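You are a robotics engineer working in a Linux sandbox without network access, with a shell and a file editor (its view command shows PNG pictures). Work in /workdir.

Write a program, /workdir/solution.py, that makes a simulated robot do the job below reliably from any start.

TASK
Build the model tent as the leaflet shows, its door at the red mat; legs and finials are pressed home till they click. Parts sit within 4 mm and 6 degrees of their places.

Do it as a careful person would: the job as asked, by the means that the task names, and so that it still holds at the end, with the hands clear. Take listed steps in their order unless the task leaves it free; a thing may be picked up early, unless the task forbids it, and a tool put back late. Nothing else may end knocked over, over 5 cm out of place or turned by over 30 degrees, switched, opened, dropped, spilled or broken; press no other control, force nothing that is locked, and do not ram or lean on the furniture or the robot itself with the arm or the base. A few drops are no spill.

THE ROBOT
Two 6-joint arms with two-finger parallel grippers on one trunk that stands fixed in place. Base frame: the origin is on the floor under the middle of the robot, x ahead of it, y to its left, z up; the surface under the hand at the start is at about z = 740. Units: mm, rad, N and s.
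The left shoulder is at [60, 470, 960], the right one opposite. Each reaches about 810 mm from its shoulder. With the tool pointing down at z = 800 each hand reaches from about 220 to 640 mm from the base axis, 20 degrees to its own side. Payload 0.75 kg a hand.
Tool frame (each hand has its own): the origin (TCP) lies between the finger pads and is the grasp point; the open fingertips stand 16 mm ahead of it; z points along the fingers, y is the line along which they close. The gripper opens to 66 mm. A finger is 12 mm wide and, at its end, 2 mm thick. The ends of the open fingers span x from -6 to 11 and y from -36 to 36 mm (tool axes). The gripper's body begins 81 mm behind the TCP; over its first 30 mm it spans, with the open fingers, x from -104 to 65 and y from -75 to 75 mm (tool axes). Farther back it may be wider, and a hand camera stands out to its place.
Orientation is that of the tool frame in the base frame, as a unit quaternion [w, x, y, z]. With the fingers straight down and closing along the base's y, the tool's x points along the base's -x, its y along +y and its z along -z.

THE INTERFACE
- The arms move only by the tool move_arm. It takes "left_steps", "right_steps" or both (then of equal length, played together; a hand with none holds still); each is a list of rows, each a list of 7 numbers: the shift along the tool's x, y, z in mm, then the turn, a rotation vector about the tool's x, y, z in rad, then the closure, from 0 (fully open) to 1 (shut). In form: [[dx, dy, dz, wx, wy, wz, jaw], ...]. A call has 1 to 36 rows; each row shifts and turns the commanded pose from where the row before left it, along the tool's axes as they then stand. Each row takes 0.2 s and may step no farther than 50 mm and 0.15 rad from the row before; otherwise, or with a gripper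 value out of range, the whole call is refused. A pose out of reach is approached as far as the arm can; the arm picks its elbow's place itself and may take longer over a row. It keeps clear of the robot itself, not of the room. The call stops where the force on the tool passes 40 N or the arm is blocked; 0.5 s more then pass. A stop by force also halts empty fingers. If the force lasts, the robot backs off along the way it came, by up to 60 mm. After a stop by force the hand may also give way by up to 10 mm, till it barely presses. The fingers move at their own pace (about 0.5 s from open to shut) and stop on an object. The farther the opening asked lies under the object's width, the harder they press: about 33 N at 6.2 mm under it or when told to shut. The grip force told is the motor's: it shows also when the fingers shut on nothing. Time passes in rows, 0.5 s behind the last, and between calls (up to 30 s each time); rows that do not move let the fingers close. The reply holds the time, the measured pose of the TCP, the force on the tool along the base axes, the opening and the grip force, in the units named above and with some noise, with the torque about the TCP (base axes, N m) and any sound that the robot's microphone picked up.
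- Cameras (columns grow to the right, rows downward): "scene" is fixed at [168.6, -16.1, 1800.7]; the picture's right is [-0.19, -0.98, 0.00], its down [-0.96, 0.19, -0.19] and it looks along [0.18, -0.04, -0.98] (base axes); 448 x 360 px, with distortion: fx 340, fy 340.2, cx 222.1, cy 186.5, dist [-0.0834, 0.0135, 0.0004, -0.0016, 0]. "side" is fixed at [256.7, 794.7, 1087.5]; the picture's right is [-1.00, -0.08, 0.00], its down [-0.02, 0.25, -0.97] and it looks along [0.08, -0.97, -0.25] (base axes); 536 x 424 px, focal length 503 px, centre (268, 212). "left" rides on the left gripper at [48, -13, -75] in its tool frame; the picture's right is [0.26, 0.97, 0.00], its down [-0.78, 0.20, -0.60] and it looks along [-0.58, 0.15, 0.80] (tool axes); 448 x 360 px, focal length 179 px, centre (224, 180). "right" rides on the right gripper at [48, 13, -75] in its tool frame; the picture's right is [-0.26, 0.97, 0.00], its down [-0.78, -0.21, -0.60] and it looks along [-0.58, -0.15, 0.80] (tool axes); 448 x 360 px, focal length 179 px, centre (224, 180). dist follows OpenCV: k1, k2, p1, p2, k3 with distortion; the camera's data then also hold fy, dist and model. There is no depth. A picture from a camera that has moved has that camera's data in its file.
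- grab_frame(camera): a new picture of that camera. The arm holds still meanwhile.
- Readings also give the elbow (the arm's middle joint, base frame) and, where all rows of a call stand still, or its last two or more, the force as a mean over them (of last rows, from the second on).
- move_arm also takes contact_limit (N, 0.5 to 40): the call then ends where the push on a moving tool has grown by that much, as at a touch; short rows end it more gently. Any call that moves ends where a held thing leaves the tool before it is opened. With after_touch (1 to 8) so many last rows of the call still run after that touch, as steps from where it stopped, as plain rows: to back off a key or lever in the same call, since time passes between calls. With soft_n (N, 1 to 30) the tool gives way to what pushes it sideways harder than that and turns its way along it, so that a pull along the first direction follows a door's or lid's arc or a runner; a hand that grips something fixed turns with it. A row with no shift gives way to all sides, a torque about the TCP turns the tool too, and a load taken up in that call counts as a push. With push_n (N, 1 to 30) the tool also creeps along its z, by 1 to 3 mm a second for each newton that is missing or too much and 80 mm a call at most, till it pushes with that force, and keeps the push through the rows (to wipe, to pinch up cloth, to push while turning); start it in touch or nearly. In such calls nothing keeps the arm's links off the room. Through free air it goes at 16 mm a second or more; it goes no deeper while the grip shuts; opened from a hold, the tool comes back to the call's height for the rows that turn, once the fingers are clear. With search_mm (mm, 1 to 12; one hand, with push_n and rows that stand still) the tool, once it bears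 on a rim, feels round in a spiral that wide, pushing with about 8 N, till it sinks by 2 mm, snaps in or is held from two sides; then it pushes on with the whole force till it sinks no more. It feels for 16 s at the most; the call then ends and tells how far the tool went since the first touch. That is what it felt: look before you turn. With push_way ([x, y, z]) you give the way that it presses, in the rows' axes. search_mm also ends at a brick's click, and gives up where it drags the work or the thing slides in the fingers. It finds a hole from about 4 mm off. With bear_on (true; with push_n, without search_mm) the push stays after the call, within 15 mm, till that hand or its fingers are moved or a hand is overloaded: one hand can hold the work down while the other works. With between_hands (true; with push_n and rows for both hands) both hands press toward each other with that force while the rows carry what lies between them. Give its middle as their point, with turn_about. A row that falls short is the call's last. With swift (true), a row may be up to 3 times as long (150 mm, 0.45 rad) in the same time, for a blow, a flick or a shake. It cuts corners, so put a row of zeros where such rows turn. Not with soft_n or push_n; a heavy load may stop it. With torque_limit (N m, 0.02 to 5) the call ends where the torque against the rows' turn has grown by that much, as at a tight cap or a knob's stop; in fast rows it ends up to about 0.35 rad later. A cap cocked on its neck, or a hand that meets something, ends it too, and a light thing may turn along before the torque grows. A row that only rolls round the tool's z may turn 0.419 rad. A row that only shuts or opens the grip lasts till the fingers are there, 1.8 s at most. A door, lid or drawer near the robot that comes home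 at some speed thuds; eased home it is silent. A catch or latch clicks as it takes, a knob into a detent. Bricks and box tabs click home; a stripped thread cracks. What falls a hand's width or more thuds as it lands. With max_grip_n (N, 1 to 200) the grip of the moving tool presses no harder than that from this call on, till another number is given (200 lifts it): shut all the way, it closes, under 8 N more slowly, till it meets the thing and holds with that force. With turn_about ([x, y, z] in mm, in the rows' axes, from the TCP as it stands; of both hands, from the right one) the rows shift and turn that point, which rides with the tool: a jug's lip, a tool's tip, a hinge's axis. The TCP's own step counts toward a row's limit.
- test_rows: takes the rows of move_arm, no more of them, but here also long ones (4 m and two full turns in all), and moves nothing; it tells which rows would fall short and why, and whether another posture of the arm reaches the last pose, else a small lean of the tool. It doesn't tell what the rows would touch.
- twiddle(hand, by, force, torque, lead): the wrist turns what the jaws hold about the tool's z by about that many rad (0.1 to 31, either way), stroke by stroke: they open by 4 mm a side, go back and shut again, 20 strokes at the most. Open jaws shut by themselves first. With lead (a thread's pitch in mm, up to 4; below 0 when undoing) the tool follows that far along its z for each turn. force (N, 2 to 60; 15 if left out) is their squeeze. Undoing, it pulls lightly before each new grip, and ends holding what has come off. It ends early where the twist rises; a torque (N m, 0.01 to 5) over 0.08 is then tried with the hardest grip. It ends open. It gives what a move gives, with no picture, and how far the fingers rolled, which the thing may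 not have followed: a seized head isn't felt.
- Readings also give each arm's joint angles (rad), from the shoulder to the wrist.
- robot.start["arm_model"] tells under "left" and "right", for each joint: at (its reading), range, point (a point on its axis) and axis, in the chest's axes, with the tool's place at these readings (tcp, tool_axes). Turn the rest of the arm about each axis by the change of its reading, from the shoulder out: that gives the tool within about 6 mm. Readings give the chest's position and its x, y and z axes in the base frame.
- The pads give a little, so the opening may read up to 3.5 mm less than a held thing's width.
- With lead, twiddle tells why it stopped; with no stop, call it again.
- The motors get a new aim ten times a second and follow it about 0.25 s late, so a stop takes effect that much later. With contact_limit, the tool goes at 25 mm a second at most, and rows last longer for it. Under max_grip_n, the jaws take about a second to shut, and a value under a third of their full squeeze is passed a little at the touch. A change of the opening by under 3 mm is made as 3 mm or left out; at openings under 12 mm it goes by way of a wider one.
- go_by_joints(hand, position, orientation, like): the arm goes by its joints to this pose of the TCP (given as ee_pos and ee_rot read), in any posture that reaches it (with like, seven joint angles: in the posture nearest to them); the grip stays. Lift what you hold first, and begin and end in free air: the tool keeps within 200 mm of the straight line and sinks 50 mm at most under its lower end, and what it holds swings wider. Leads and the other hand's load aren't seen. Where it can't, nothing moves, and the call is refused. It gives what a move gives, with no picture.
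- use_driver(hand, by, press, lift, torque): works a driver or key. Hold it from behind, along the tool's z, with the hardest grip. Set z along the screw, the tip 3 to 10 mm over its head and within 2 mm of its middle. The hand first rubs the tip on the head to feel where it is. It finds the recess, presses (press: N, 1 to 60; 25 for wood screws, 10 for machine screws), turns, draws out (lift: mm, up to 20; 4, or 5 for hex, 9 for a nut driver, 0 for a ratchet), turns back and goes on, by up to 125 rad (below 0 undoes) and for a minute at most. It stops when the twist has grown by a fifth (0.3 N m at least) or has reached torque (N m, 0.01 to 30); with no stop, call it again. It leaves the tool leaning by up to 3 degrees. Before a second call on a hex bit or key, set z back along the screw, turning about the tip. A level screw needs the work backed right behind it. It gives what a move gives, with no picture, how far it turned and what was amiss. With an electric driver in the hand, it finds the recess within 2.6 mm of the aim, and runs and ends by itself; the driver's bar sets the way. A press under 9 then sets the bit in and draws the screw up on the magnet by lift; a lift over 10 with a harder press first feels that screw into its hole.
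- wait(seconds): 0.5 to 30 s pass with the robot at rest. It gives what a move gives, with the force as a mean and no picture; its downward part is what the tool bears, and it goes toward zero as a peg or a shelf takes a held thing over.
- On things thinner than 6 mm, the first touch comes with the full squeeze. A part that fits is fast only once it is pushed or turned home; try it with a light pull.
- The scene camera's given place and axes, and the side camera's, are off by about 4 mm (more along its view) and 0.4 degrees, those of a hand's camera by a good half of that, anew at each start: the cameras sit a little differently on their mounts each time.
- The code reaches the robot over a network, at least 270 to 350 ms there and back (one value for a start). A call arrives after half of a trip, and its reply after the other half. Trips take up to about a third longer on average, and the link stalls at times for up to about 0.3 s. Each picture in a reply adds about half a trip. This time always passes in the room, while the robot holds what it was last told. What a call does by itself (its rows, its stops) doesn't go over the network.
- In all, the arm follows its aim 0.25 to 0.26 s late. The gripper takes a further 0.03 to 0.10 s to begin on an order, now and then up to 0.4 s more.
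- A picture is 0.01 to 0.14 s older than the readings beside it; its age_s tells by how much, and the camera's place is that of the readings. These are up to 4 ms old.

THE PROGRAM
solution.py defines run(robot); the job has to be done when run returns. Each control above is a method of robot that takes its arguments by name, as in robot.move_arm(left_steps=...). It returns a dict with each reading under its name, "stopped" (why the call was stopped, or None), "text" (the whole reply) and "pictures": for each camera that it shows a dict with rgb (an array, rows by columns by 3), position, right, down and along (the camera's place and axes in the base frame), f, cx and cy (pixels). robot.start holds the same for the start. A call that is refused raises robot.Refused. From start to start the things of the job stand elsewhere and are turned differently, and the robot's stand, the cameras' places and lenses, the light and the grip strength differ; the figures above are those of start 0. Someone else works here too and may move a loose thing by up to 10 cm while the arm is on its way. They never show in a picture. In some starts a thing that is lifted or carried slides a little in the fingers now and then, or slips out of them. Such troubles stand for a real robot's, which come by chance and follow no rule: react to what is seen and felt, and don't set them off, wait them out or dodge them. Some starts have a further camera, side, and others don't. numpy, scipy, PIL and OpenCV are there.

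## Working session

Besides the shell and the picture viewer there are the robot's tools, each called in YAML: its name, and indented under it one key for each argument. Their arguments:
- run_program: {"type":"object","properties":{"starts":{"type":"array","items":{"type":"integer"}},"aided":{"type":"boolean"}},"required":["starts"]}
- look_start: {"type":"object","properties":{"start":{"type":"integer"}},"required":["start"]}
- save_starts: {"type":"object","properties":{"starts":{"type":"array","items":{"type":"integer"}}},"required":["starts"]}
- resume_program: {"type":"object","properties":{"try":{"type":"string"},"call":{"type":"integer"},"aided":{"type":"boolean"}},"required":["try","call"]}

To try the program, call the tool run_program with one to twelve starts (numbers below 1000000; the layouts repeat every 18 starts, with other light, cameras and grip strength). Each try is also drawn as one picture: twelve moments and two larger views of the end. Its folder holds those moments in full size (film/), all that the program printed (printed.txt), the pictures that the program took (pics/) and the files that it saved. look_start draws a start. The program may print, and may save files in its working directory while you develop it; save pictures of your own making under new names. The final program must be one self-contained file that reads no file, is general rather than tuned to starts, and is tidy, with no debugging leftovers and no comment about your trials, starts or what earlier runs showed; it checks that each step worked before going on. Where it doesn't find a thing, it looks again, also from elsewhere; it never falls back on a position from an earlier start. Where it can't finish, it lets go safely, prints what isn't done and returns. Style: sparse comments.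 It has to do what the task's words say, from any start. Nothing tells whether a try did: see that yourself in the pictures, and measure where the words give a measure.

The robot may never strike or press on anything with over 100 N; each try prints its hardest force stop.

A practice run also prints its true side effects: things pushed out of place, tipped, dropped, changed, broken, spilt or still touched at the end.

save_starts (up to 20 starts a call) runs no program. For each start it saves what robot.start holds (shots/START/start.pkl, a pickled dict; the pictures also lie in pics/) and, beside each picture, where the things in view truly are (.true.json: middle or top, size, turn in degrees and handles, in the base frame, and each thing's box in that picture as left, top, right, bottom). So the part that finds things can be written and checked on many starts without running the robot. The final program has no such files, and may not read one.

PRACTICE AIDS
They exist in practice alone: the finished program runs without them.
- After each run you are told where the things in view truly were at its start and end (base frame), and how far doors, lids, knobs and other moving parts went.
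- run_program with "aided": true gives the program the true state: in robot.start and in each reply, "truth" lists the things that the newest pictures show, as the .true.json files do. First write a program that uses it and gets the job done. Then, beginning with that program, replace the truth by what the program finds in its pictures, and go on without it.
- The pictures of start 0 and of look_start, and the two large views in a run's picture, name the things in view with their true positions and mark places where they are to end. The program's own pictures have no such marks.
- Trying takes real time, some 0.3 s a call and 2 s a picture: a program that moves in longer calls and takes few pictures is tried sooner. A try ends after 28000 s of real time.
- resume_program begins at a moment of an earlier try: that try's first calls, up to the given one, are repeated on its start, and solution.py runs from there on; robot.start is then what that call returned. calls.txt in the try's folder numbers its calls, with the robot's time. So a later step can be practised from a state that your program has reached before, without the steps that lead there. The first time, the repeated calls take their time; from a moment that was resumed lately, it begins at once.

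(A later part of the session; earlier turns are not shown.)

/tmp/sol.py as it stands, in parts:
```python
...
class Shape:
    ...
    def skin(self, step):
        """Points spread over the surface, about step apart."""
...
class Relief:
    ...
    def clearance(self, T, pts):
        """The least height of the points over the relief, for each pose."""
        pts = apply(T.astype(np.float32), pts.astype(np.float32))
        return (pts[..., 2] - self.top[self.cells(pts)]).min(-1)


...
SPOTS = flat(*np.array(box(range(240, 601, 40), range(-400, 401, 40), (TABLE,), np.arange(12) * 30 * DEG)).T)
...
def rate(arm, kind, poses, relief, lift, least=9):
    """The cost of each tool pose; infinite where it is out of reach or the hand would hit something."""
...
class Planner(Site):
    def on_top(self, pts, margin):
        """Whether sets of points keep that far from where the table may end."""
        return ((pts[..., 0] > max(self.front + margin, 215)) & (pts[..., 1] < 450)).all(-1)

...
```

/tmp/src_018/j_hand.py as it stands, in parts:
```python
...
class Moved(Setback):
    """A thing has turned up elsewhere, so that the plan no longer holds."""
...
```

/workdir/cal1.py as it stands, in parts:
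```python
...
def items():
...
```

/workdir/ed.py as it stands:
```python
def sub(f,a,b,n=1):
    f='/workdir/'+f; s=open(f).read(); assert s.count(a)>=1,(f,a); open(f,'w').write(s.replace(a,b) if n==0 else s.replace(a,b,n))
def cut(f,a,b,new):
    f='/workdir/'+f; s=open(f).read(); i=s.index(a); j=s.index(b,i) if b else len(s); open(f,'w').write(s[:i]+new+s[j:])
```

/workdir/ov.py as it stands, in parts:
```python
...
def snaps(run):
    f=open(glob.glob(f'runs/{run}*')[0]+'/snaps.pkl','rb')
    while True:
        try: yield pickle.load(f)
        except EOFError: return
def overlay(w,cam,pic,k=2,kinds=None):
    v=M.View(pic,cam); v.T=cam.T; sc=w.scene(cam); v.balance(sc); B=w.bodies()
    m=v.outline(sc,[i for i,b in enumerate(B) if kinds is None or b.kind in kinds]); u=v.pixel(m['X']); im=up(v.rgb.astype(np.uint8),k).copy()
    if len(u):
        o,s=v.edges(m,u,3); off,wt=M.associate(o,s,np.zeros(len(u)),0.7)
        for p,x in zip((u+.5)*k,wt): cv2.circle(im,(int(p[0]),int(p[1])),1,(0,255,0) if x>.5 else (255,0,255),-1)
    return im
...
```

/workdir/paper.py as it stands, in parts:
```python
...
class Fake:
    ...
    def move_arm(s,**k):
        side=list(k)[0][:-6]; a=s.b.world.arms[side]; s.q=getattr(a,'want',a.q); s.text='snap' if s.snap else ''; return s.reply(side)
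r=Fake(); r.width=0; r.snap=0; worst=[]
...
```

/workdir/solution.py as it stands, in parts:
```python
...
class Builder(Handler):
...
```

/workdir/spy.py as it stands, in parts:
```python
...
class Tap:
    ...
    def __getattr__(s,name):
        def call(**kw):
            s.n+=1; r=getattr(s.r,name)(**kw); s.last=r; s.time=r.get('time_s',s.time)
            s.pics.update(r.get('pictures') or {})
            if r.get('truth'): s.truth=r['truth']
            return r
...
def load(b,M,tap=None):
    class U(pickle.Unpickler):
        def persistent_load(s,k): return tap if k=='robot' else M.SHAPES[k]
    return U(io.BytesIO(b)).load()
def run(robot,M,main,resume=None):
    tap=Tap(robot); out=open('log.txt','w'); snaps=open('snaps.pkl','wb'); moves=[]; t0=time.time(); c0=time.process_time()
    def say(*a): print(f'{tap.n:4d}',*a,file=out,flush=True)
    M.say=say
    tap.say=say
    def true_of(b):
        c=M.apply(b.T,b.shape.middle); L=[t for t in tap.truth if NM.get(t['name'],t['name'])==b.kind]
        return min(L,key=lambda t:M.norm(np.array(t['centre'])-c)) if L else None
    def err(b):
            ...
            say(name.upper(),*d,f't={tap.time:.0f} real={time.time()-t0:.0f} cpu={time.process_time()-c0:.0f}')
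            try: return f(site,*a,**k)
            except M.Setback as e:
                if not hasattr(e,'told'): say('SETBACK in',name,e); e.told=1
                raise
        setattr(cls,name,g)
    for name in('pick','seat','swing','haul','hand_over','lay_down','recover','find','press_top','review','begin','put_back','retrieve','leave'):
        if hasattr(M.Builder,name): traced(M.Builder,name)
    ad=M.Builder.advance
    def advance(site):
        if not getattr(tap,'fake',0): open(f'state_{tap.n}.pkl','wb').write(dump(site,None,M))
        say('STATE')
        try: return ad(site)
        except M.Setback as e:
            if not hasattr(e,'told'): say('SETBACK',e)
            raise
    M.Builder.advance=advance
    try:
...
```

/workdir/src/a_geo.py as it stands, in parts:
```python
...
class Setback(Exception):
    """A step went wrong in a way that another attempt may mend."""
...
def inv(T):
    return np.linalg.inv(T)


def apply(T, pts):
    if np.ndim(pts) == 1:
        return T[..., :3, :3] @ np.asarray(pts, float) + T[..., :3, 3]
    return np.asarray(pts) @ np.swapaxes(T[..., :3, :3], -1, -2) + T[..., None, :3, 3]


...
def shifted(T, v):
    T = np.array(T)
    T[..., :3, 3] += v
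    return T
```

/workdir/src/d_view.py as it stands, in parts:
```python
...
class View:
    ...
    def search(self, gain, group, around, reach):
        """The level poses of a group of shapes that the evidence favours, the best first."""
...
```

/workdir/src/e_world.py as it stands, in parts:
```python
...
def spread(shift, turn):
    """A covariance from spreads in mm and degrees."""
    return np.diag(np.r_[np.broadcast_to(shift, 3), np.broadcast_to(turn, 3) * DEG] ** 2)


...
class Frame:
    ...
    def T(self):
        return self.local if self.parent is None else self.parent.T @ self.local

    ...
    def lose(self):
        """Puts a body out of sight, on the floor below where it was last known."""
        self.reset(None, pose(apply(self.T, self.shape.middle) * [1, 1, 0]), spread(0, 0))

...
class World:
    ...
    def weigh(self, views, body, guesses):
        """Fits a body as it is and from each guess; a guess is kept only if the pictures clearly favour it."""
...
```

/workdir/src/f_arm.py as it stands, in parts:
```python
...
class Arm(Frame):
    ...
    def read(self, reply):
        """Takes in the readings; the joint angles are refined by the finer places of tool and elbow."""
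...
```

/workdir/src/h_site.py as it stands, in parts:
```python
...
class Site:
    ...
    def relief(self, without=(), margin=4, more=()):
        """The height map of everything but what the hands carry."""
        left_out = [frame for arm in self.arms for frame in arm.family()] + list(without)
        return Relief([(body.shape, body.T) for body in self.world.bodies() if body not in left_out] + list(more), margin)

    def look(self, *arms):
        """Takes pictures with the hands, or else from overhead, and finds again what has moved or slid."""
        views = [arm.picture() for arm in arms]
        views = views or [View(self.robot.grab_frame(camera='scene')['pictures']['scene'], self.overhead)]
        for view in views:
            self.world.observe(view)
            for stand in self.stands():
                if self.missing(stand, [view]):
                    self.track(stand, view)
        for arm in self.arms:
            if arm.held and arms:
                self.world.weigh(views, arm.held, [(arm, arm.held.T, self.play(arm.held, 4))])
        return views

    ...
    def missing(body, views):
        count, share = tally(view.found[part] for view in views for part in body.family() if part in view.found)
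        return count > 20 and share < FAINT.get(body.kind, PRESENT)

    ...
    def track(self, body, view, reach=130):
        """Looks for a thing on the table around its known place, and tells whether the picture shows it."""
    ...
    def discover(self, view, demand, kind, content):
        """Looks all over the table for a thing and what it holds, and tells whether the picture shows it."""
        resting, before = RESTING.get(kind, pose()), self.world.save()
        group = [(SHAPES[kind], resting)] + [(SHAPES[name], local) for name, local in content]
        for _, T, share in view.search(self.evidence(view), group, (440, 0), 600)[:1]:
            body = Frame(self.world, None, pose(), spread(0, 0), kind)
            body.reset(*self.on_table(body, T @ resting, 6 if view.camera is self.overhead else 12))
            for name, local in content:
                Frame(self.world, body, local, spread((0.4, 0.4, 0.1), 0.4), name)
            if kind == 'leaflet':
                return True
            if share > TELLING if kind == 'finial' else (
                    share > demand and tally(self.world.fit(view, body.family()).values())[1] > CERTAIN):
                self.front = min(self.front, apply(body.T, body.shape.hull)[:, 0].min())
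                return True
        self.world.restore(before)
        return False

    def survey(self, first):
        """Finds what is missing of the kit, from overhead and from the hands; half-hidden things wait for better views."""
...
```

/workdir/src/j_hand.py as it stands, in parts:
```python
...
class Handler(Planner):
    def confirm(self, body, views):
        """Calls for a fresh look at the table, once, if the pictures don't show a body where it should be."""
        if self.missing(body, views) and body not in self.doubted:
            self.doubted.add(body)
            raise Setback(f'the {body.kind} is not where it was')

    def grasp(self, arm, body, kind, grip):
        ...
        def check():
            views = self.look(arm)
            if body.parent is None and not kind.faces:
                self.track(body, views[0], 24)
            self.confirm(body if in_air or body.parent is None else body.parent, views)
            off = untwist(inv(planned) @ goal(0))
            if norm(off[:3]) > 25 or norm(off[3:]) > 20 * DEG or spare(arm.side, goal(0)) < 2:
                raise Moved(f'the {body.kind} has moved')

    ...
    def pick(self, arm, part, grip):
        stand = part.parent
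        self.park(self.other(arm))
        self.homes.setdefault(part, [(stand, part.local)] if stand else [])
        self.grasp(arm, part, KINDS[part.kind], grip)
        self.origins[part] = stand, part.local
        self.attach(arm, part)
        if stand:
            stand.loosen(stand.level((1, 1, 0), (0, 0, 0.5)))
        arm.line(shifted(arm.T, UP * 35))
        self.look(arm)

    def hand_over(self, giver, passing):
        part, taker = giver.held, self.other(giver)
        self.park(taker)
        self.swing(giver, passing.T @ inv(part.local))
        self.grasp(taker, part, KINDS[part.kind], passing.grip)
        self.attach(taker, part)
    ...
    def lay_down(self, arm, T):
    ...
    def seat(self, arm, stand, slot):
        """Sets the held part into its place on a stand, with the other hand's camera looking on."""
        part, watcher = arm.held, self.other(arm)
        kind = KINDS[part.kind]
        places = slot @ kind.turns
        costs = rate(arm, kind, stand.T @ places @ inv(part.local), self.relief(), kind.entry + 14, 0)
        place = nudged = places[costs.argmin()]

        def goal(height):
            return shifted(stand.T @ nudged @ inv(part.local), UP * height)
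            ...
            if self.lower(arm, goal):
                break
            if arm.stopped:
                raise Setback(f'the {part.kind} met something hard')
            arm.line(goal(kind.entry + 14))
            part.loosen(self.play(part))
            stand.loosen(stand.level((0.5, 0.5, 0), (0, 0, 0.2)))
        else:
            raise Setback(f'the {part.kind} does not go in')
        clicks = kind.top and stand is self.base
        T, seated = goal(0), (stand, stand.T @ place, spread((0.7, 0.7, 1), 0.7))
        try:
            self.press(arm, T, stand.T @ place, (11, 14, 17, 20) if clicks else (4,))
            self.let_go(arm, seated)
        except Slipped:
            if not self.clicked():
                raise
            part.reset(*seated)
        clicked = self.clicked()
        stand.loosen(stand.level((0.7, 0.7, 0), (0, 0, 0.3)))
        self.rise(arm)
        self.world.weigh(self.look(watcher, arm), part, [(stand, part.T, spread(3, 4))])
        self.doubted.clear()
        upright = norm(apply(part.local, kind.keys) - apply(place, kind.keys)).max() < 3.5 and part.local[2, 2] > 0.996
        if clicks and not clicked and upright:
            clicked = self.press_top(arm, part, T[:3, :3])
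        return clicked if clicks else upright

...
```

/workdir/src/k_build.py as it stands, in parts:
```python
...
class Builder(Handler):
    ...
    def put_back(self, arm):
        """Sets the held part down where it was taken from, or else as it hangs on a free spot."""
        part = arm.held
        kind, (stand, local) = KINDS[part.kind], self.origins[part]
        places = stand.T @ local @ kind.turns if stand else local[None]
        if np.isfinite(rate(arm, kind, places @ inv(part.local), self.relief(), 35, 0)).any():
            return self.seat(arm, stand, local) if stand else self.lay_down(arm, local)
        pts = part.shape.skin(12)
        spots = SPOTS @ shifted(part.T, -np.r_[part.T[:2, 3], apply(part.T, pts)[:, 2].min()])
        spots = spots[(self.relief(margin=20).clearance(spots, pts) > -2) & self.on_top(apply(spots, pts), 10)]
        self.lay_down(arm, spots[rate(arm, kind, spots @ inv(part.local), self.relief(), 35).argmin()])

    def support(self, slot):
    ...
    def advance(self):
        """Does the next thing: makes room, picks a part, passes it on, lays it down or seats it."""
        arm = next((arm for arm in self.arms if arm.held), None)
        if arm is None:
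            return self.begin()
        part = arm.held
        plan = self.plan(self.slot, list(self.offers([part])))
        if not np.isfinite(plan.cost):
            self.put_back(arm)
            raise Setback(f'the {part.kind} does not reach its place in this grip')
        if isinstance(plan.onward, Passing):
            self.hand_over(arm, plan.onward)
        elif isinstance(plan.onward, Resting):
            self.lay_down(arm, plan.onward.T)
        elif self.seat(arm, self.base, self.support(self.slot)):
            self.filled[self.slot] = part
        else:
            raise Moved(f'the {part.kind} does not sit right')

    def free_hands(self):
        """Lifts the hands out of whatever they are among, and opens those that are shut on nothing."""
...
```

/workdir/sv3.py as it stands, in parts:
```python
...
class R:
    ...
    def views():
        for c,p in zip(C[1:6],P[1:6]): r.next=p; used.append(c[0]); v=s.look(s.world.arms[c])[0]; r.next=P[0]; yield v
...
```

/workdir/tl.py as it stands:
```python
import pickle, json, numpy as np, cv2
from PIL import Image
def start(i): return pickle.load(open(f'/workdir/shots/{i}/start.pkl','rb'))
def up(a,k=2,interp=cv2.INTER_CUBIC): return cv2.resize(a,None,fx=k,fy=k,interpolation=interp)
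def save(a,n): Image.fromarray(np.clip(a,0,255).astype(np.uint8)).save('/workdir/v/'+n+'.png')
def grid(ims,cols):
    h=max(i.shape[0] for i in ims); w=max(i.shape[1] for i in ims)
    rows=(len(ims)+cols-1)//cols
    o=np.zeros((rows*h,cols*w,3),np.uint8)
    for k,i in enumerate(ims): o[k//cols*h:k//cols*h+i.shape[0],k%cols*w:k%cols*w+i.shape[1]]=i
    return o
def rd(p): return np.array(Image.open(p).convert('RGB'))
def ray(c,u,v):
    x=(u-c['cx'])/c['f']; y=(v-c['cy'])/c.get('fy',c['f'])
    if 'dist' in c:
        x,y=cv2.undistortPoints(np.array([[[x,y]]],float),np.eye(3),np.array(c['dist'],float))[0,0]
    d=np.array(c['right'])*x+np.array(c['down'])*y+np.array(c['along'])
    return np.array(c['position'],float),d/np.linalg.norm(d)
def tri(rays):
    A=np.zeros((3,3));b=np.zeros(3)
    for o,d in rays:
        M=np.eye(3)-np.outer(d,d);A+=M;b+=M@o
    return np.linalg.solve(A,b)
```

```bash
cd /workdir; rm -f v/*; python - <<'E'
import sys,re,glob; sys.path.insert(0,'src')
import ov,spy
from ov import M
from tl import *
ims=[]
for run in "019_start39 019_start58 019_start61 019_start63 019_start65 019_start66".split():
    L=open(glob.glob(f'runs/{run}*')[0]+'/log.txt').read().split('\n')
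    for kind in ('ridge pole','roof'):
        i=next(i for i,l in enumerate(L) if re.search(r'PICK \w+ '+kind,l)); n=next(int(x.split()[0]) for x in L[i:] if ' look ' in x)
        for k,b,a,p,t in ov.snaps(run):
            if k==n: w,cam=spy.load(a,M); ims.append(ov.overlay(w,cam,p[0],1,[kind])); break
save(grid(ims[::2]+ims[1::2],3),'a')
E
grep -h "WEIGH\|SETBACK" runs/01[6-9]*/log.txt | grep -v "moved \[ *-\?[0-4]\.[0-9]* \+-\?[0-4]\.[0-9]* " | cut -c1-150 | head -40
```

```text
  67   WEIGH finial moved [-5.8 -2.7  0. ] turn [ -0.   -0.  120.5] finial[-3.1 -3.8  0.2]t85/86
 106 SETBACK in swing the arm was stopped on its way
 116 SETBACK in swing the arm was stopped on its way
 126 SETBACK in swing the arm was stopped on its way
 136 SETBACK in swing the arm was stopped on its way
 146 SETBACK in swing the arm was stopped on its way
 156 SETBACK in swing the arm was stopped on its way
 166 SETBACK in swing the arm was stopped on its way
 176 SETBACK in swing the arm was stopped on its way
 186 SETBACK in swing the arm was stopped on its way
 196 SETBACK in swing the arm was stopped on its way
 206 SETBACK in swing the arm was stopped on its way
 216 SETBACK in swing the arm was stopped on its way
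  40   WEIGH finial moved [ 25.8 -77.2  -0. ] turn [  0.   -0.  -23.3] finial[4.8 1.1 0.1]t85/86
  47   WEIGH finial moved [-1.8  7.1 -0. ] turn [ -0.    0.  123.4] finial[4.1 1.9 0.1]t85/86
 126 SETBACK the leg does not sit right
 159 SETBACK in begin no grip serves for the leg
 164 SETBACK in begin no grip serves for the leg
 165 SETBACK in begin no grip serves for the leg
 166 SETBACK in begin no grip serves for the leg
 167 SETBACK in begin no grip serves for the leg
 168 SETBACK in begin no grip serves for the leg
 169 SETBACK in begin no grip serves for the leg
 170 SETBACK in begin no grip serves for the leg
 171 SETBACK in begin no grip serves for the leg
 172 SETBACK in begin no grip serves for the leg
 173 SETBACK in begin no grip serves for the leg
 174 SETBACK in begin no grip serves for the leg
 430 SETBACK in swing the arm was stopped on its way
 438 SETBACK in pick the hand met something
 446 SETBACK in pick the hand met something
 454 SETBACK in pick the hand met something
 462 SETBACK in pick the hand met something
 470 SETBACK in pick the hand met something
 478 SETBACK in pick the hand met something
 486 SETBACK in pick the hand met something
 494 SETBACK in pick the hand met something
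 502 SETBACK in pick the hand met something
 510 SETBACK in pick the hand met something
 518 SETBACK in pick the hand met something
```

View /workdir/v/a.png

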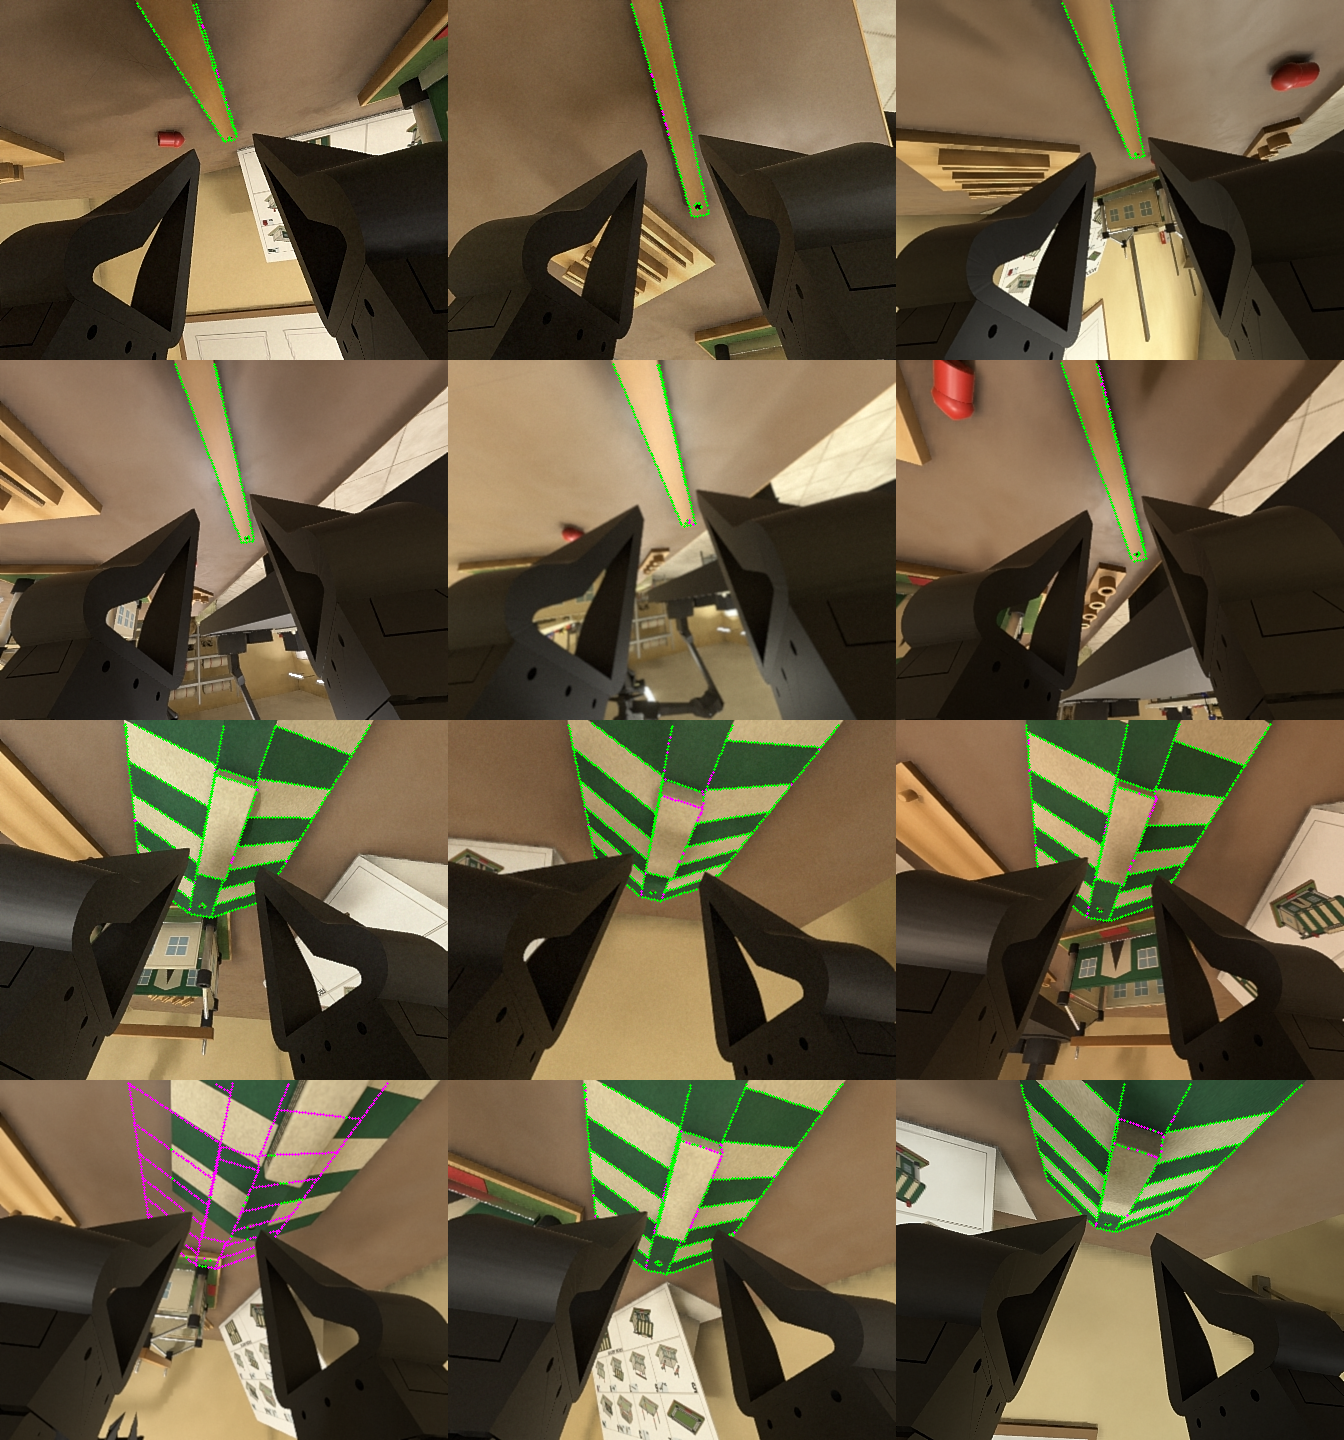

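```bash
cd /workdir; grep "WEIGH" runs/01[2-9]*/log.txt | python -c "
import sys,re,numpy as np
for l in sys.stdin:
    m=re.search(r'moved \[([^]]*)\]',l); v=np.array(m[1].split(),float)
    if np.hypot(*v[:2])>14 and abs(v[2])<3: print(l.strip().replace('runs/','').replace('/log.txt','')[:140])
"; grep -A14 "PICK.*roof" runs/019_start63/log.txt | cut -c1-160 | head -30
```

```text
016_start37:  40   WEIGH finial moved [ 25.8 -77.2  -0. ] turn [  0.   -0.  -23.3] finial[4.8 1.1 0.1]t85/86
016_start47: 495   WEIGH roof moved [-46.7  86.    0.1] turn [-0.   0.   0.3] roof[-4.9  8.   0.5]t0/0
019_start63: 385   WEIGH roof moved [36.8 61.6 -0. ] turn [   0.    -0.  -179.4] roof[-3.6  1.5  0.4]t0/0
019_start64: 478   WEIGH finial moved [-19.7 -53.9   0. ] turn [-0.   0.  -2.8] finial[-1.5  1.5  0.2]t85/86
 380 PICK left roof [15. -0. 79.] tilt20 t=894 real=1272 cpu=47
 380 SWING right [ 339. -392. 1038.] tilt35 t=894 real=1272 cpu=47
 382 SWING left [547. 308. 863.] tilt20 t=906 real=1281 cpu=47
 385   WEIGH roof moved [36.8 61.6 -0. ] turn [   0.    -0.  -179.4] roof[-3.6  1.5  0.4]t0/0
 385   look l:roof522/78 base96/69 | roof[-3.6  1.5  0.4]t0/0
 385 SETBACK in pick the roof has moved
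 385 RECOVER t=917 real=1295 cpu=48
 385 STATE
 385 BEGIN t=917 real=1295 cpu=48
 385 PICK left roof [-15.   0.  79.] tilt20 t=917 real=1295 cpu=48
 385 SWING left [583. 369. 863.] tilt20 t=917 real=1295 cpu=48
 387   look l:roof636/78 base113/70 | roof[-3.5  1.7  0.4]t0/0
 388   line [  1.1  -0.9 -21.7] miss [ 0.1  0.3 -1.3] rot [-0.1  0.2 -0.1] F [1. 0. 1.] o 39.4
 389   look l:roof669/78 base112/70 | roof[-3.5  1.8  0.4]t0/0
 390   line [  0.5  -0.8 -20.4] miss [ 0.3  0.4 -1.2] rot [ 0.   0.2 -0. ] F [-0.  0.  2.] o 39.4
 391   look l:roof726/77 base99/67 | roof[-3.4  1.9  0.4]t0/0
 393   line [ 0.  0. 35.] miss [-0.4  0.1  0.4] rot [ 0.   0.1 -0.2] F [-0.  0. -5.] o 23.0
 394   look l:roof656/77 base39/68 | roof[-3.   2.   0.6]t0/0
 394 STATE
 394 SEAT left base [  0.   0. 104.] tilt180 t=933 real=1317 cpu=49
 394 SWING left [466.  34. 958.] tilt20 t=933 real=1317 cpu=49
 396 SWING right [380. -43. 971.] tilt65 t=944 real=1332 cpu=50
 400   look r:roof659/78 l:roof658/75 | true-in-base[  1.1   2.  173. ] est[  1.2   2.8 174.2] yaw0 tilt0 foot134
 401   line [ 2.6 -1.1 -2.2] miss [ 1.1 -0.6  1.7] rot [-0.3 -0.5 -0.2] F [-3.  3. -2.] o 23.0
```

```bash
cd /workdir; R="019_start39 019_start58 019_start61 019_start63 019_start65 019_start66 019_start71"
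(python t_mv.py leg,end_wall,finial 0 $R > /tmp/a.txt 2>&1 &) ; timeout 570 python t_mv.py door_wall,gable_frame 0 $R > /tmp/b.txt 2>&1; sleep 45; cat /tmp/a.txt /tmp/b.txt; grep -n "class " -A3 src/a_geo.py | head -40
```

```text
019_start39 leg . . . . . .
019_start39 end wall m m m m X16X15 X17X16
019_start39 finial X4. X4. X4. X4. X4. X4.
019_start58 leg . . . . X43X42 .
019_start58 end wall m . m m X30X29 m
019_start58 finial . X52X52 X84X84 . . X74X74
019_start61 leg X8. X6. X50. X22. X48X43 X7.
019_start61 end wall m m X26m . X32m m
019_start61 finial . . . . . .
019_start63 leg . m . . X46X45 .
019_start63 end wall m m m m m m
019_start63 finial X67X67 . . . . .
019_start65 leg m m m m X43X42 m
019_start65 end wall m m m m m m
019_start65 finial . . . . . .
019_start66 leg . . . . . .
019_start66 end wall m . X19X18 . X23X22 .
019_start66 finial X84X84 . X83X83 X68X68 . X33.
019_start71 leg . . . . X38X41 .
019_start71 end wall m m m m m m
019_start71 finial . X99X100 X84X85 . . .
019_start39 door wall . m m . X25X24 .
019_start39 gable frame m m m m m m
019_start58 door wall . X20X20 X58X58 . X23X23 X47X46
019_start58 gable frame . . . . m .
019_start61 door wall X13X11 X27X26 X33X31 m X30X29 .
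019_start61 gable frame m m m . . m
019_start63 door wall . m . X23X22 X51. m
019_start63 gable frame X6. m . . . m
019_start65 door wall . . . m m .
019_start65 gable frame m m . m m m
019_start66 door wall . . . m . .
019_start66 gable frame . m m . . m
019_start71 door wall . . m X12X9 X44X43 X24X22
019_start71 gable frame . . . . . m
25:class Setback(Exception):
26-    """A step went wrong in a way that another attempt may mend."""
27-    weight = 1
28-
--
30:class Moved(Setback):
31-    """A thing has turned up elsewhere, so that the plan no longer holds."""
32-    weight = 0.3
33-
--
35:class Stuck(Setback):
36-    """Nothing can be done with the table as it is known."""
37-    weight = 4
38-
--
40:class Slipped(Setback):
41-    """A part has left the fingers."""
42-
43-
```

```bash
cd /workdir; grep "WEIGH" runs/01[89]*/log.txt | sed 's/runs.//; s/.log.txt//' | cut -c1-150; grep -h "SETBACK" runs/01[89]*/log.txt | sed 's/^ *[0-9]* //' | sort | uniq -c
```

```text
018_start36: 275   WEIGH gable frame moved [ 0.1  0.6 -5.2] turn [-1.1 -0.6 -1.2] gable frame[ 1.6 -2.3  1.4]t2/1
018_start36: 281   WEIGH gable frame moved [ 0.  -0.4 -0.9] turn [ 0.  -0.3  3.4] gable frame[-1.4 -5.2 -0.6]t1/1
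018_start36: 398   WEIGH finial moved [-1.5  0.9 -0.1] turn [ 0.  -0.   4.7] finial[-4.5 -3.5  0.2]t85/86
018_start36: 407   WEIGH finial moved [1.4 2.8 0.7] turn [ 0.5 -0.3 -1.2] finial[-5.  -3.3  0.4]t85/87
018_start36: 416   WEIGH finial moved [-0.1  0.2 -0. ] turn [ 2.5 -0.9  0.2] finial[-0.7 -4.3  0.8]t3/7
018_start36: 427   WEIGH finial moved [-0.7  0.3 -0.2] turn [ 1.9  0.2 -0.3] finial[-1.8 -3.2  0.6]t3/4
018_start36: 443   WEIGH finial moved [3.9 5.  0. ] turn [   0.     0.  -172.6] finial[-4.2 -1.1  0.2]t85/86
018_start36: 452   WEIGH finial moved [-0.2 -0.4  1.3] turn [-1.3  2.1  2.6] finial[-4.3 -1.4  0.5]t87/88
018_start37: 539   WEIGH finial moved [ 0.  -0.   1.6] turn [-1.6 -0.3 -0.4] finial[ 8.2 -0.5  1.3]t87/87
018_start37: 570   WEIGH finial moved [ 0.2 -0.2  1. ] turn [-0.7 -0.8 -0.1] finial[9.  0.6 0.8]t86/86
018_start38: 157   WEIGH finial moved [ 4.7  2.5 -0. ] turn [   0.    -0.  -175.5] finial[-5.7  1.4  0.1]t85/86
018_start38: 183   WEIGH end wall moved [-1.8  0.  -4.1] turn [ 0.1  3.1 -0. ] end wall[-4.6  0.2  1.1]t4/5
018_start38: 223   WEIGH window wall moved [ 0.1 -0.9 -2. ] turn [ 0.3  0.1 -0.1] window wall[-4.6 -0.3  0.6]t1/1
018_start38: 503   WEIGH finial moved [0.1 0.4 2.1] turn [ 0.3 -0.2 -1.2] finial[-6.3  0.9  1.1]t86/86
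018_start39: 414   WEIGH ridge pole moved [-0.5 -0.1 -0.1] turn [0.2 0.1 0.1] ridge pole[ 3.6 -3.8  0.4]t0/0
018_start41: 422   WEIGH finial moved [-0.  -1.8  0. ] turn [ -0.    0.  -18.6] finial[0.2 1.1 0.2]t85/86
018_start41: 431   WEIGH finial moved [-1.8 -1.2 -0.1] turn [-0.  -0.   2.4] finial[-0.1  1.4  0.2]t85/86
018_start41: 431   WEIGH finial moved [-0.   0.3  1.8] turn [ 0.4  0.7 -1.4] finial[-1.1  1.6  1.8]t85/85
018_start42: 201   WEIGH finial moved [-1.7  5.5 -0. ] turn [  -0.     0.  -174.9] finial[-1.8 -1.2  0.2]t85/86
018_start42: 544   WEIGH finial moved [3.7 2.8 0. ] turn [-0.  -0.  19.2] finial[-3.4 -2.3  0.1]t85/85
018_start42: 566   WEIGH finial moved [-0.1  0.3  0.5] turn [-0.3 -0.2  0.4] finial[-2.4 -2.2 -0.2]t85/85
018_start42: 588   WEIGH finial moved [ 0.3  0.6 -0. ] turn [ 0.   0.  -4.1] finial[-2.8 -2.2  0.2]t85/86
018_start42: 597   WEIGH finial moved [ 0.4 -0.4 -0.1] turn [ 0.2  0.6 -0. ] finial[-2.9 -0.6  0.8]t84/89
018_start42: 602   WEIGH finial moved [-0.2  0.2  0.1] turn [0.7 1.5 0.4] finial[-2.3 -3.4  1. ]t2/21
018_start42: 605   WEIGH finial moved [-0.4  0.1 -0.1] turn [ 0.   3.9 -0.2] finial[-1.7 -3.3  0.7]t4/19
018_start42: 621   WEIGH finial moved [-0.1  0.1 -0.1] turn [-0.7  3.7 -0.4] finial[-1.8 -2.7  0.8]t5/16
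018_start42: 629   WEIGH finial moved [-0.1  0.2 -0.2] turn [ 1.3  2.2 -0.1] finial[-2.7 -2.9  0.4]t4/13
018_start44: 161   WEIGH finial moved [-0.1  0.2 -0. ] turn [ -0.    0.  -28.1] finial[-2.  -3.5  0.1]t85/86
018_start44: 427   WEIGH ridge pole moved [-2.3 -1.9 -1.8] turn [-0.7  1.3 -0.6] ridge pole[ 2.8 -1.5  2.5]t2/3
018_start44: 494   WEIGH finial moved [4.  1.3 0. ] turn [   0.     0.  -173.7] finial[ 1.8 -2.7  0.2]t85/86
018_start44: 519   WEIGH finial moved [-0.9 -0.2 -0.3] turn [-0.5  0.8  0. ] finial[ 2.3 -3.2  0.1]t1/2
018_start44: 537   WEIGH finial moved [-0.  0. -0.] turn [-0.8  1.6 -0. ] finial[ 2.7 -3.3  0.7]t3/3
018_start44: 549   WEIGH finial moved [-0.3 -0.1  0. ] turn [ 0.5  0.8 -0. ] finial[ 1.7 -1.9  0.1]t1/1
018_start44: 561   WEIGH finial moved [0.9 0.3 2.5] turn [ 0.5 -2.1  2.5] finial[ 1.6 -3.1  0.3]t87/88
018_start53: 506   WEIGH finial moved [-0.8  1.8 -0.1] turn [0.  0.  0.3] finial[0.3 3.5 0.2]t85/86
018_start53: 512   WEIGH finial moved [-1. -4. -0.] turn [  -0.    -0.  -172.9] finial[0.6 3.2 0.2]t85/86
018_start53: 517   WEIGH finial moved [ 0.3 -0.5  1.4] turn [-1.8 -1.5  0.7] finial[1.  3.6 2. ]t87/86
019_start39: 225   WEIGH window wall moved [ 0.1 -1.3 -2. ] turn [ 0.   0.3 -0.2] window wall[ 3.9 -5.   0.6]t1/1
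019_start39: 445   WEIGH roof moved [-0.2 -0.2 -0.8] turn [-0.5 -0.  -0. ] roof[ 3.9 -4.4  1.3]t1/1
019_start39: 464   WEIGH finial moved [ 4.  -1.9  0. ] turn [  -0.     0.  -172.8] finial[ 0.9 -2.1  0.2]t85/86
019_start39: 475   WEIGH finial moved [-0.3  0.5  1.9] turn [ 3.5  2.  -1. ] finial[ 1.4 -2.1  1.3]t89/87
019_start39: 522   WEIGH finial moved [4.  1.4 0. ] turn [   0.    -0.  -170.9] finial[ 1.6 -5.8  0.1]t85/86
019_start39: 540   WEIGH finial moved [0.2 0.  0. ] turn [-0.2 -1.   1.1] finial[ 3.  -3.5  0.2]t1/1
019_start58: 208   WEIGH finial moved [-1.4  1.7  0. ] turn [-0.  -0.   3.3] finial[1.8 0.7 0.2]t85/86
019_start58: 441   WEIGH finial moved [-0.1 -0.1  0. ] turn [ 0.   0.  -1.9] finial[1.6 1.5 0.1]t85/86
019_start58: 463   WEIGH finial moved [0.1 0.  1.1] turn [ 2.6  0.8 -0.4] finial[0.9 0.2 1.4]t89/86
019_start58: 495   WEIGH finial moved [ 0.8 -1.   2. ] turn [-4.  -2.9 -1. ] finial[ 0.6 -0.2  1. ]t92/86
019_start58: 510   WEIGH finial moved [-0.1  0.2  0.1] turn [ 0.1 -0.6 -1.2] finial[-0.4  0.9  0.8]t1/2
019_start61: 161   WEIGH finial moved [ 3.2 -3.7 -0. ] turn [  -0.     0.  -179.3] finial[ 1.  -0.3  0.1]t85/86
019_start61: 384   WEIGH finial moved [-2.2 -1.7 -0. ] turn [ 0.   0.  -0.7] finial[0.6 2.6 0.2]t85/85
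019_start61: 447   WEIGH finial moved [0.  0.2 1.7] turn [ 2.7  1.  -1.7] finial[0.8 1.5 1.2]t87/85
019_start61: 468   WEIGH finial moved [4.7 3.  0. ] turn [  -0.    -0.  -176.3] finial[1.2 2.  0.2]t85/86
019_start61: 477   WEIGH finial moved [-0.4 -0.2  1.1] turn [-1.3  2.9 -0.3] finial[0.7 1.7 1.5]t89/86
019_start63: 158   WEIGH finial moved [ 4.  -0.2  0. ] turn [   0.     0.  -178.6] finial[-2.8  0.4  0.1]t85/86
019_start63: 385   WEIGH roof moved [36.8 61.6 -0. ] turn [   0.    -0.  -179.4] roof[-3.6  1.5  0.4]t0/0
019_start63: 426   WEIGH finial moved [-1.1  0.2  1.3] turn [-0.6  1.1  3. ] finial[-3.   1.2  0.6]t87/87
019_start63: 434   WEIGH finial moved [0.6 0.1 0.2] turn [-0.3  0.9 -0.8] finial[-3.3  2.1  1.7]t1/1
019_start63: 443   WEIGH finial moved [-0.3 -0.1  0.2] turn [ 0.3  0.9 -0.3] finial[-3.5  1.7  1.1]t1/0
019_start63: 447   WEIGH finial moved [-0.  -5.2  0. ] turn [  -0.     0.  -179.9] finial[-2.7  1.   0.2]t85/86
019_start63: 457   WEIGH finial moved [0.  0.7 2.7] turn [ 3.9 -0.6  0.2] finial[-3.1  0.7  1.9]t87/87
019_start63: 474   WEIGH finial moved [-0.3  0.1  0.1] turn [ 1.2  0.5 -0.3] finial[-3.5  1.7  0.7]t2/1
019_start64: 382   WEIGH ridge pole moved [-32. -30. 740.] turn [ -0.   -0.  -11.9] ridge pole[-2.2  0.   0.3]t0/180
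019_start64: 476   WEIGH finial moved [2.8 5.1 0. ] turn [ -0.   -0.  174.8] finial[-1.8  2.5  0.2]t85/86
019_start64: 478   WEIGH finial moved [-19.7 -53.9   0. ] turn [-0.   0.  -2.8] finial[-1.5  1.5  0.2]t85/86
019_start65: 191   WEIGH end wall moved [-0.1  0.8  3.3] turn [ 0.1 -0.1  0.1] end wall[-0.1  4.4 -1.9]t0/1
019_start65: 238   WEIGH finial moved [-2.5 -1.8 -0. ] turn [ 0.   0.  -4.1] finial[1.1 6.2 0.2]t85/85
019_start65: 382   WEIGH gable frame moved [-0.1  0.2 -4.8] turn [-0.5 -0.4  1.2] gable frame[-1.4  5.7  0.4]t0/1
019_start65: 417   WEIGH ridge pole moved [-0.4  0.1 -1.4] turn [-0.2  1.8  0.2] ridge pole[-1.1  6.2 -0.1]t3/3
019_start65: 480   WEIGH finial moved [0.  0.1 1.4] turn [ 0.8  0.6 -0.8] finial[1.7 5.5 0.6]t86/85
019_start65: 506   WEIGH finial moved [ 2.  -5.7  0. ] turn [ -0.   -0.  176.6] finial[1.9 6.9 0.2]t85/86
019_start65: 523   WEIGH finial moved [-0.   0.1 -0.1] turn [-0.8  0.4 -1.2] finial[-1.5  4.8  0.8]t1/1
019_start66: 131   WEIGH finial moved [1. 5. 0.] turn [  -0.    -0.  -171.1] finial[2.7 4.  0.2]t85/86
019_start66: 205   WEIGH finial moved [-2.6  0.5  0. ] turn [0.  0.  2.5] finial[1.1 2.9 0.2]t85/86
019_start66: 428   WEIGH finial moved [-0.2  0.4 -0.5] turn [ 5.7 -4.   1.3] finial[-1.2  3.9  0.1]t6/7
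019_start66: 431   WEIGH finial moved [-0. -0.  0.] turn [ 0.1 -0.2  0.5] finial[-1.9  3.4  0.5]t1/1
019_start71: 288   WEIGH end wall moved [ 2.6 -2.2 -2. ] turn [-5.1 -4.8 -0.2] end wall[1.2 3.4 1.3]t8/9
019_start71: 482   WEIGH ridge pole moved [ 0.2 -0.   1.5] turn [ 0.4 -1.3  0.1] ridge pole[1.2 4.6 0.1]t2/2
019_start71: 535   WEIGH finial moved [ 2.4 -3.  -0. ] turn [   0.    -0.  -178.1] finial[ 3.9 -1.1  0.2]t85/86
019_start71: 535   WEIGH finial moved [-3.1  3.9  0. ] turn [   0.    -0.  -177.4] finial[0.9 2.8 0.2]t85/86
019_start71: 565   WEIGH finial moved [0.1 0.1 3. ] turn [ 1.3 -2.7 -1.3] finial[1.7 3.6 2.8]t86/87
019_start71: 594   WEIGH finial moved [-0.2  0.1  0. ] turn [ 0.   0.  -0.7] finial[1.4 2.6 0.3]t85/86
019_start71: 599   WEIGH finial moved [0.1 0.2 1.8] turn [2.  1.5 0.5] finial[ 0.6  2.2 -0.1]t87/88
     11 SETBACK in pick the fingers closed to 0 mm on the finial
     10 SETBACK in pick the finial has moved
      1 SETBACK in pick the finial is not where it was
      1 SETBACK in pick the roof has moved
      1 SETBACK in seat the finial has left the fingers
      1 SETBACK in swing the ridge pole has left the fingers
      1 SETBACK in swing the roof has left the fingers
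      1 SETBACK the roof does not reach its place in this grip
```

```bash
cd /workdir; python - <<'E'
import glob,re,collections
D=collections.defaultdict(list)
for f in glob.glob('runs/01[89]*/log.txt'):
    L=open(f).read().split('\n'); kind=None; last=None; seat=False
    for l in L:
        m=re.match(r' *\d+ PICK \w+ ([a-z ]+) \[',l)
        if m: kind=m[1]
        if ' SEAT ' in l: seat=True
        if ' look ' in l: last=l
        if l.endswith('STATE') or ' LEAVE' in l:
            if seat and last:
                e=[(int(a),int(b)) for a,b in re.findall(kind[:4]+r'(\d+)/(\d+)',last.split('|')[0])]; n=sum(a for a,_ in e)
                D[kind].append((round(sum(a*b for a,b in e)/max(n,1)),n))
            seat=False
for k,v in D.items(): print(k,len(v),sorted(v)[:7],min(n for _,n in v))
E
```

```text
leg 64 [(53, 114), (64, 102), (65, 121), (66, 108), (66, 111), (66, 146), (67, 104)] 97
end wall 32 [(70, 242), (71, 239), (71, 254), (72, 238), (72, 247), (72, 249), (72, 254)] 204
window wall 16 [(68, 358), (74, 388), (74, 404), (74, 449), (75, 374), (75, 388), (75, 407)] 314
door wall 16 [(70, 430), (70, 463), (70, 525), (70, 539), (74, 527), (74, 536), (75, 433)] 430
gable frame 32 [(62, 356), (65, 335), (66, 366), (66, 381), (66, 388), (67, 334), (67, 354)] 285
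ridge pole 17 [(0, 0), (65, 360), (67, 402), (69, 373), (69, 390), (70, 202), (70, 395)] 0
roof 15 [(72, 1181), (75, 1167), (75, 1192), (76, 1169), (76, 1177), (76, 1188), (77, 1153)] 1113
finial 22 [(56, 57), (65, 93), (66, 42), (66, 75), (67, 77), (70, 78), (71, 73)] 42
```

```bash
cd /workdir; python - <<'E'
from ed import *
sub('src/h_site.py','''        """Takes pictures with the hands, or else from overhead, and finds again what has moved or slid."""''','''        """Takes pictures with the hands, or else from overhead, and follows what has rolled or slid."""''')
sub('src/h_site.py',"                if self.missing(stand, [view]):\n","                if stand.kind == 'finial' and self.missing(stand, [view]):\n")
sub('src/j_hand.py','''        """Calls for a fresh look at the table, once, if the pictures don't show a body where it should be."""''','''        """Calls for a wider look, once, if close pictures don't show a body where it should be."""''')
sub('src/j_hand.py','''            if body.parent is None and not kind.faces:
                self.track(body, views[0], 24)
''','''            if body.parent is None and not kind.faces and not self.track(body, views[0], 24):
                self.track(body, views[0])
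''')
sub('src/j_hand.py','''        else:
            raise Setback(f'the {part.kind} does not go in')
''','''        else:
            return False
''')
sub('src/j_hand.py','''        self.world.weigh(self.look(watcher, arm), part, [(stand, part.T, spread(3, 4))])
        self.doubted.clear()
''','''        views = self.look(watcher, arm)
        self.world.weigh(views, part, [(stand, part.T, spread(3, 4))])
        self.doubted.clear()
        if self.missing(part, views) and not clicked:
            part.lose()
            return False
''')
sub('src/j_hand.py','''with the other hand's camera looking on."""''','''with the other hand looking on, and tells whether it sits."""''')
sub('src/k_build.py','''            return self.seat(arm, stand, local) if stand else self.lay_down(arm, local)
        pts = part.shape.skin(12)
        spots = SPOTS @ shifted(part.T, -np.r_[part.T[:2, 3], apply(part.T, pts)[:, 2].min()])
        spots = spots[(self.relief(margin=20).clearance(spots, pts) > -2) & self.on_top(apply(spots, pts), 10)]
        self.lay_down(arm, spots[rate(arm, kind, spots @ inv(part.local), self.relief(), 35).argmin()])
''','''            if stand:
                self.seat(arm, stand, local)
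            else:
                self.lay_down(arm, local)
        if arm.held:
            pts = part.shape.skin(12)
            spots = SPOTS @ shifted(part.T, -np.r_[part.T[:2, 3], apply(part.T, pts)[:, 2].min()])
            spots = spots[(self.relief(margin=20).clearance(spots, pts) > -2) & self.on_top(apply(spots, pts), 10)]
            self.lay_down(arm, spots[rate(arm, kind, spots @ inv(part.local), self.relief(), 35).argmin()])
''')
sub('src/k_build.py','''        else:
            raise Moved(f'the {part.kind} does not sit right')
''','''        elif not arm.held:
            raise Moved(f'the {part.kind} does not sit right')
        else:
            if self.origins[part][0] is None:
                self.put_back(arm)
            raise Setback(f'the {part.kind} does not go in')
''')
E
cat stub.py; cat merge.py; cat pa.sh lg.sh
```

```text
import sys; sys.path.insert(0,'/workdir')
import spy, k_build as M
def run(robot): spy.run(robot,M,lambda r: M.run(r))
"""Joins src/?_*.py into one file."""
import glob,re,sys
parts=[re.sub(r'^from [a-k]_\w+ import \*\n','',open(f).read()).strip('\n') for f in sorted(glob.glob('/workdir/src/?_*.py'))]
open(sys.argv[1] if sys.argv[1:] else '/workdir/solution.py','w').write('\n\n\n'.join(parts)+'\n')
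#!/bin/bash
# pa.sh seed layouts...
seed=$1; shift
printf "%s\n" "$@" | xargs -P2 -I{} sh -c "python paper.py {} $seed 2>&1 | tail -1 | sed -E 's/time 0 real [0-9]+//' > /tmp/paper_{}.txt; grep -E 'HAUL|HAND_OVER|LAY|SETBACK|RISK|PUT|Error' /tmp/paper{}/log.txt | sed -E 's/ t=.*//; s/^ *[0-9]+ +//; s/ +/ /g; s/ tilt180//; s/ grip .*//' | awk '!s[\$0]++' | head -8 | tr '\n' ';' >> /tmp/paper_{}.txt"
for i in "$@"; do cat /tmp/paper_$i.txt | tr '\n' ' '; echo; done
#!/bin/bash
# lg.sh run from to
awk -v a=$2 -v b=$3 '$1+0>=a && $1+0<=b && $1 ~ /^[0-9]+$/' runs/$1*/log.txt | grep -v -E "STATE|^ +3 +put" | sed -E 's/ real=[0-9]+ cpu=[0-9]+//; s/ +/ /g; s/\[ /[/g; s/ \]/]/g; s/true-in-base/T/; s/-0\. /0 /g; s/\. / /g; s/\.\]/]/g; s/ base\[[^]]*\][-0-9.]*$//' | cut -c1-${4:-200}
```

```bash
cd /workdir; python - <<'E'
from ed import *
sub('spy.py','''            s.n+=1; r=getattr(s.r,name)(**kw); s.last=r''','''            key=s.__dict__.get('drop')
            if key and name=='move_arm' and len(kw.get(key,()))>=8:
                rows=kw[key]; k=max(len(rows)//s.part,2); s.drop=None; s.r.move_arm(**{key:rows[:k]+[[0]*6+[0.2]]*3}); s.n+=1; kw={key:rows[k:]}; s.say('INJECTED DROP')
            s.n+=1; r=getattr(s.r,name)(**kw); s.last=r''')
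sub('spy.py','def run(robot,M,main,resume=None):','def run(robot,M,main,resume=None,drops=()):')
sub('spy.py','''    ad=M.Builder.advance
''','''    pk=M.Builder.pick; drops=list(drops); rng=np.random.default_rng(int(robot.start['left_ee_pos'][0]*10))
    def pick(site,arm,part,grip):
        pk(site,arm,part,grip)
        if part.kind in drops: drops.remove(part.kind); tap.drop=arm.side+'_steps'; tap.part=int(rng.choice([2,3,5]))
    M.Builder.pick=pick
    ad=M.Builder.advance
''')
E
cat > stub_drop.py <<'E'
import sys; sys.path.insert(0,'/workdir')
import spy, k_build as M
def run(robot):
    h=int(robot.start['left_ee_pos'][0]*10+robot.start['right_ee_pos'][1]*10)
    drops=['finial','finial',['ridge pole','roof'][h%2]]+[[],['gable frame'],['leg']][h//2%3]; print(drops)
    spy.run(robot,M,lambda r: M.run(r),drops=drops)
E
./pa.sh 0 3 15 | cut -c1-300; cp stub_drop.py solution.py
```

```text
3 left 0 risks 0 calls 301  cpu 18 HAUL base left [-30. 60.] turn 0;HAND_OVER right [440. 0. 850.];
15 left 0 risks 0 calls 273  cpu 19 
```

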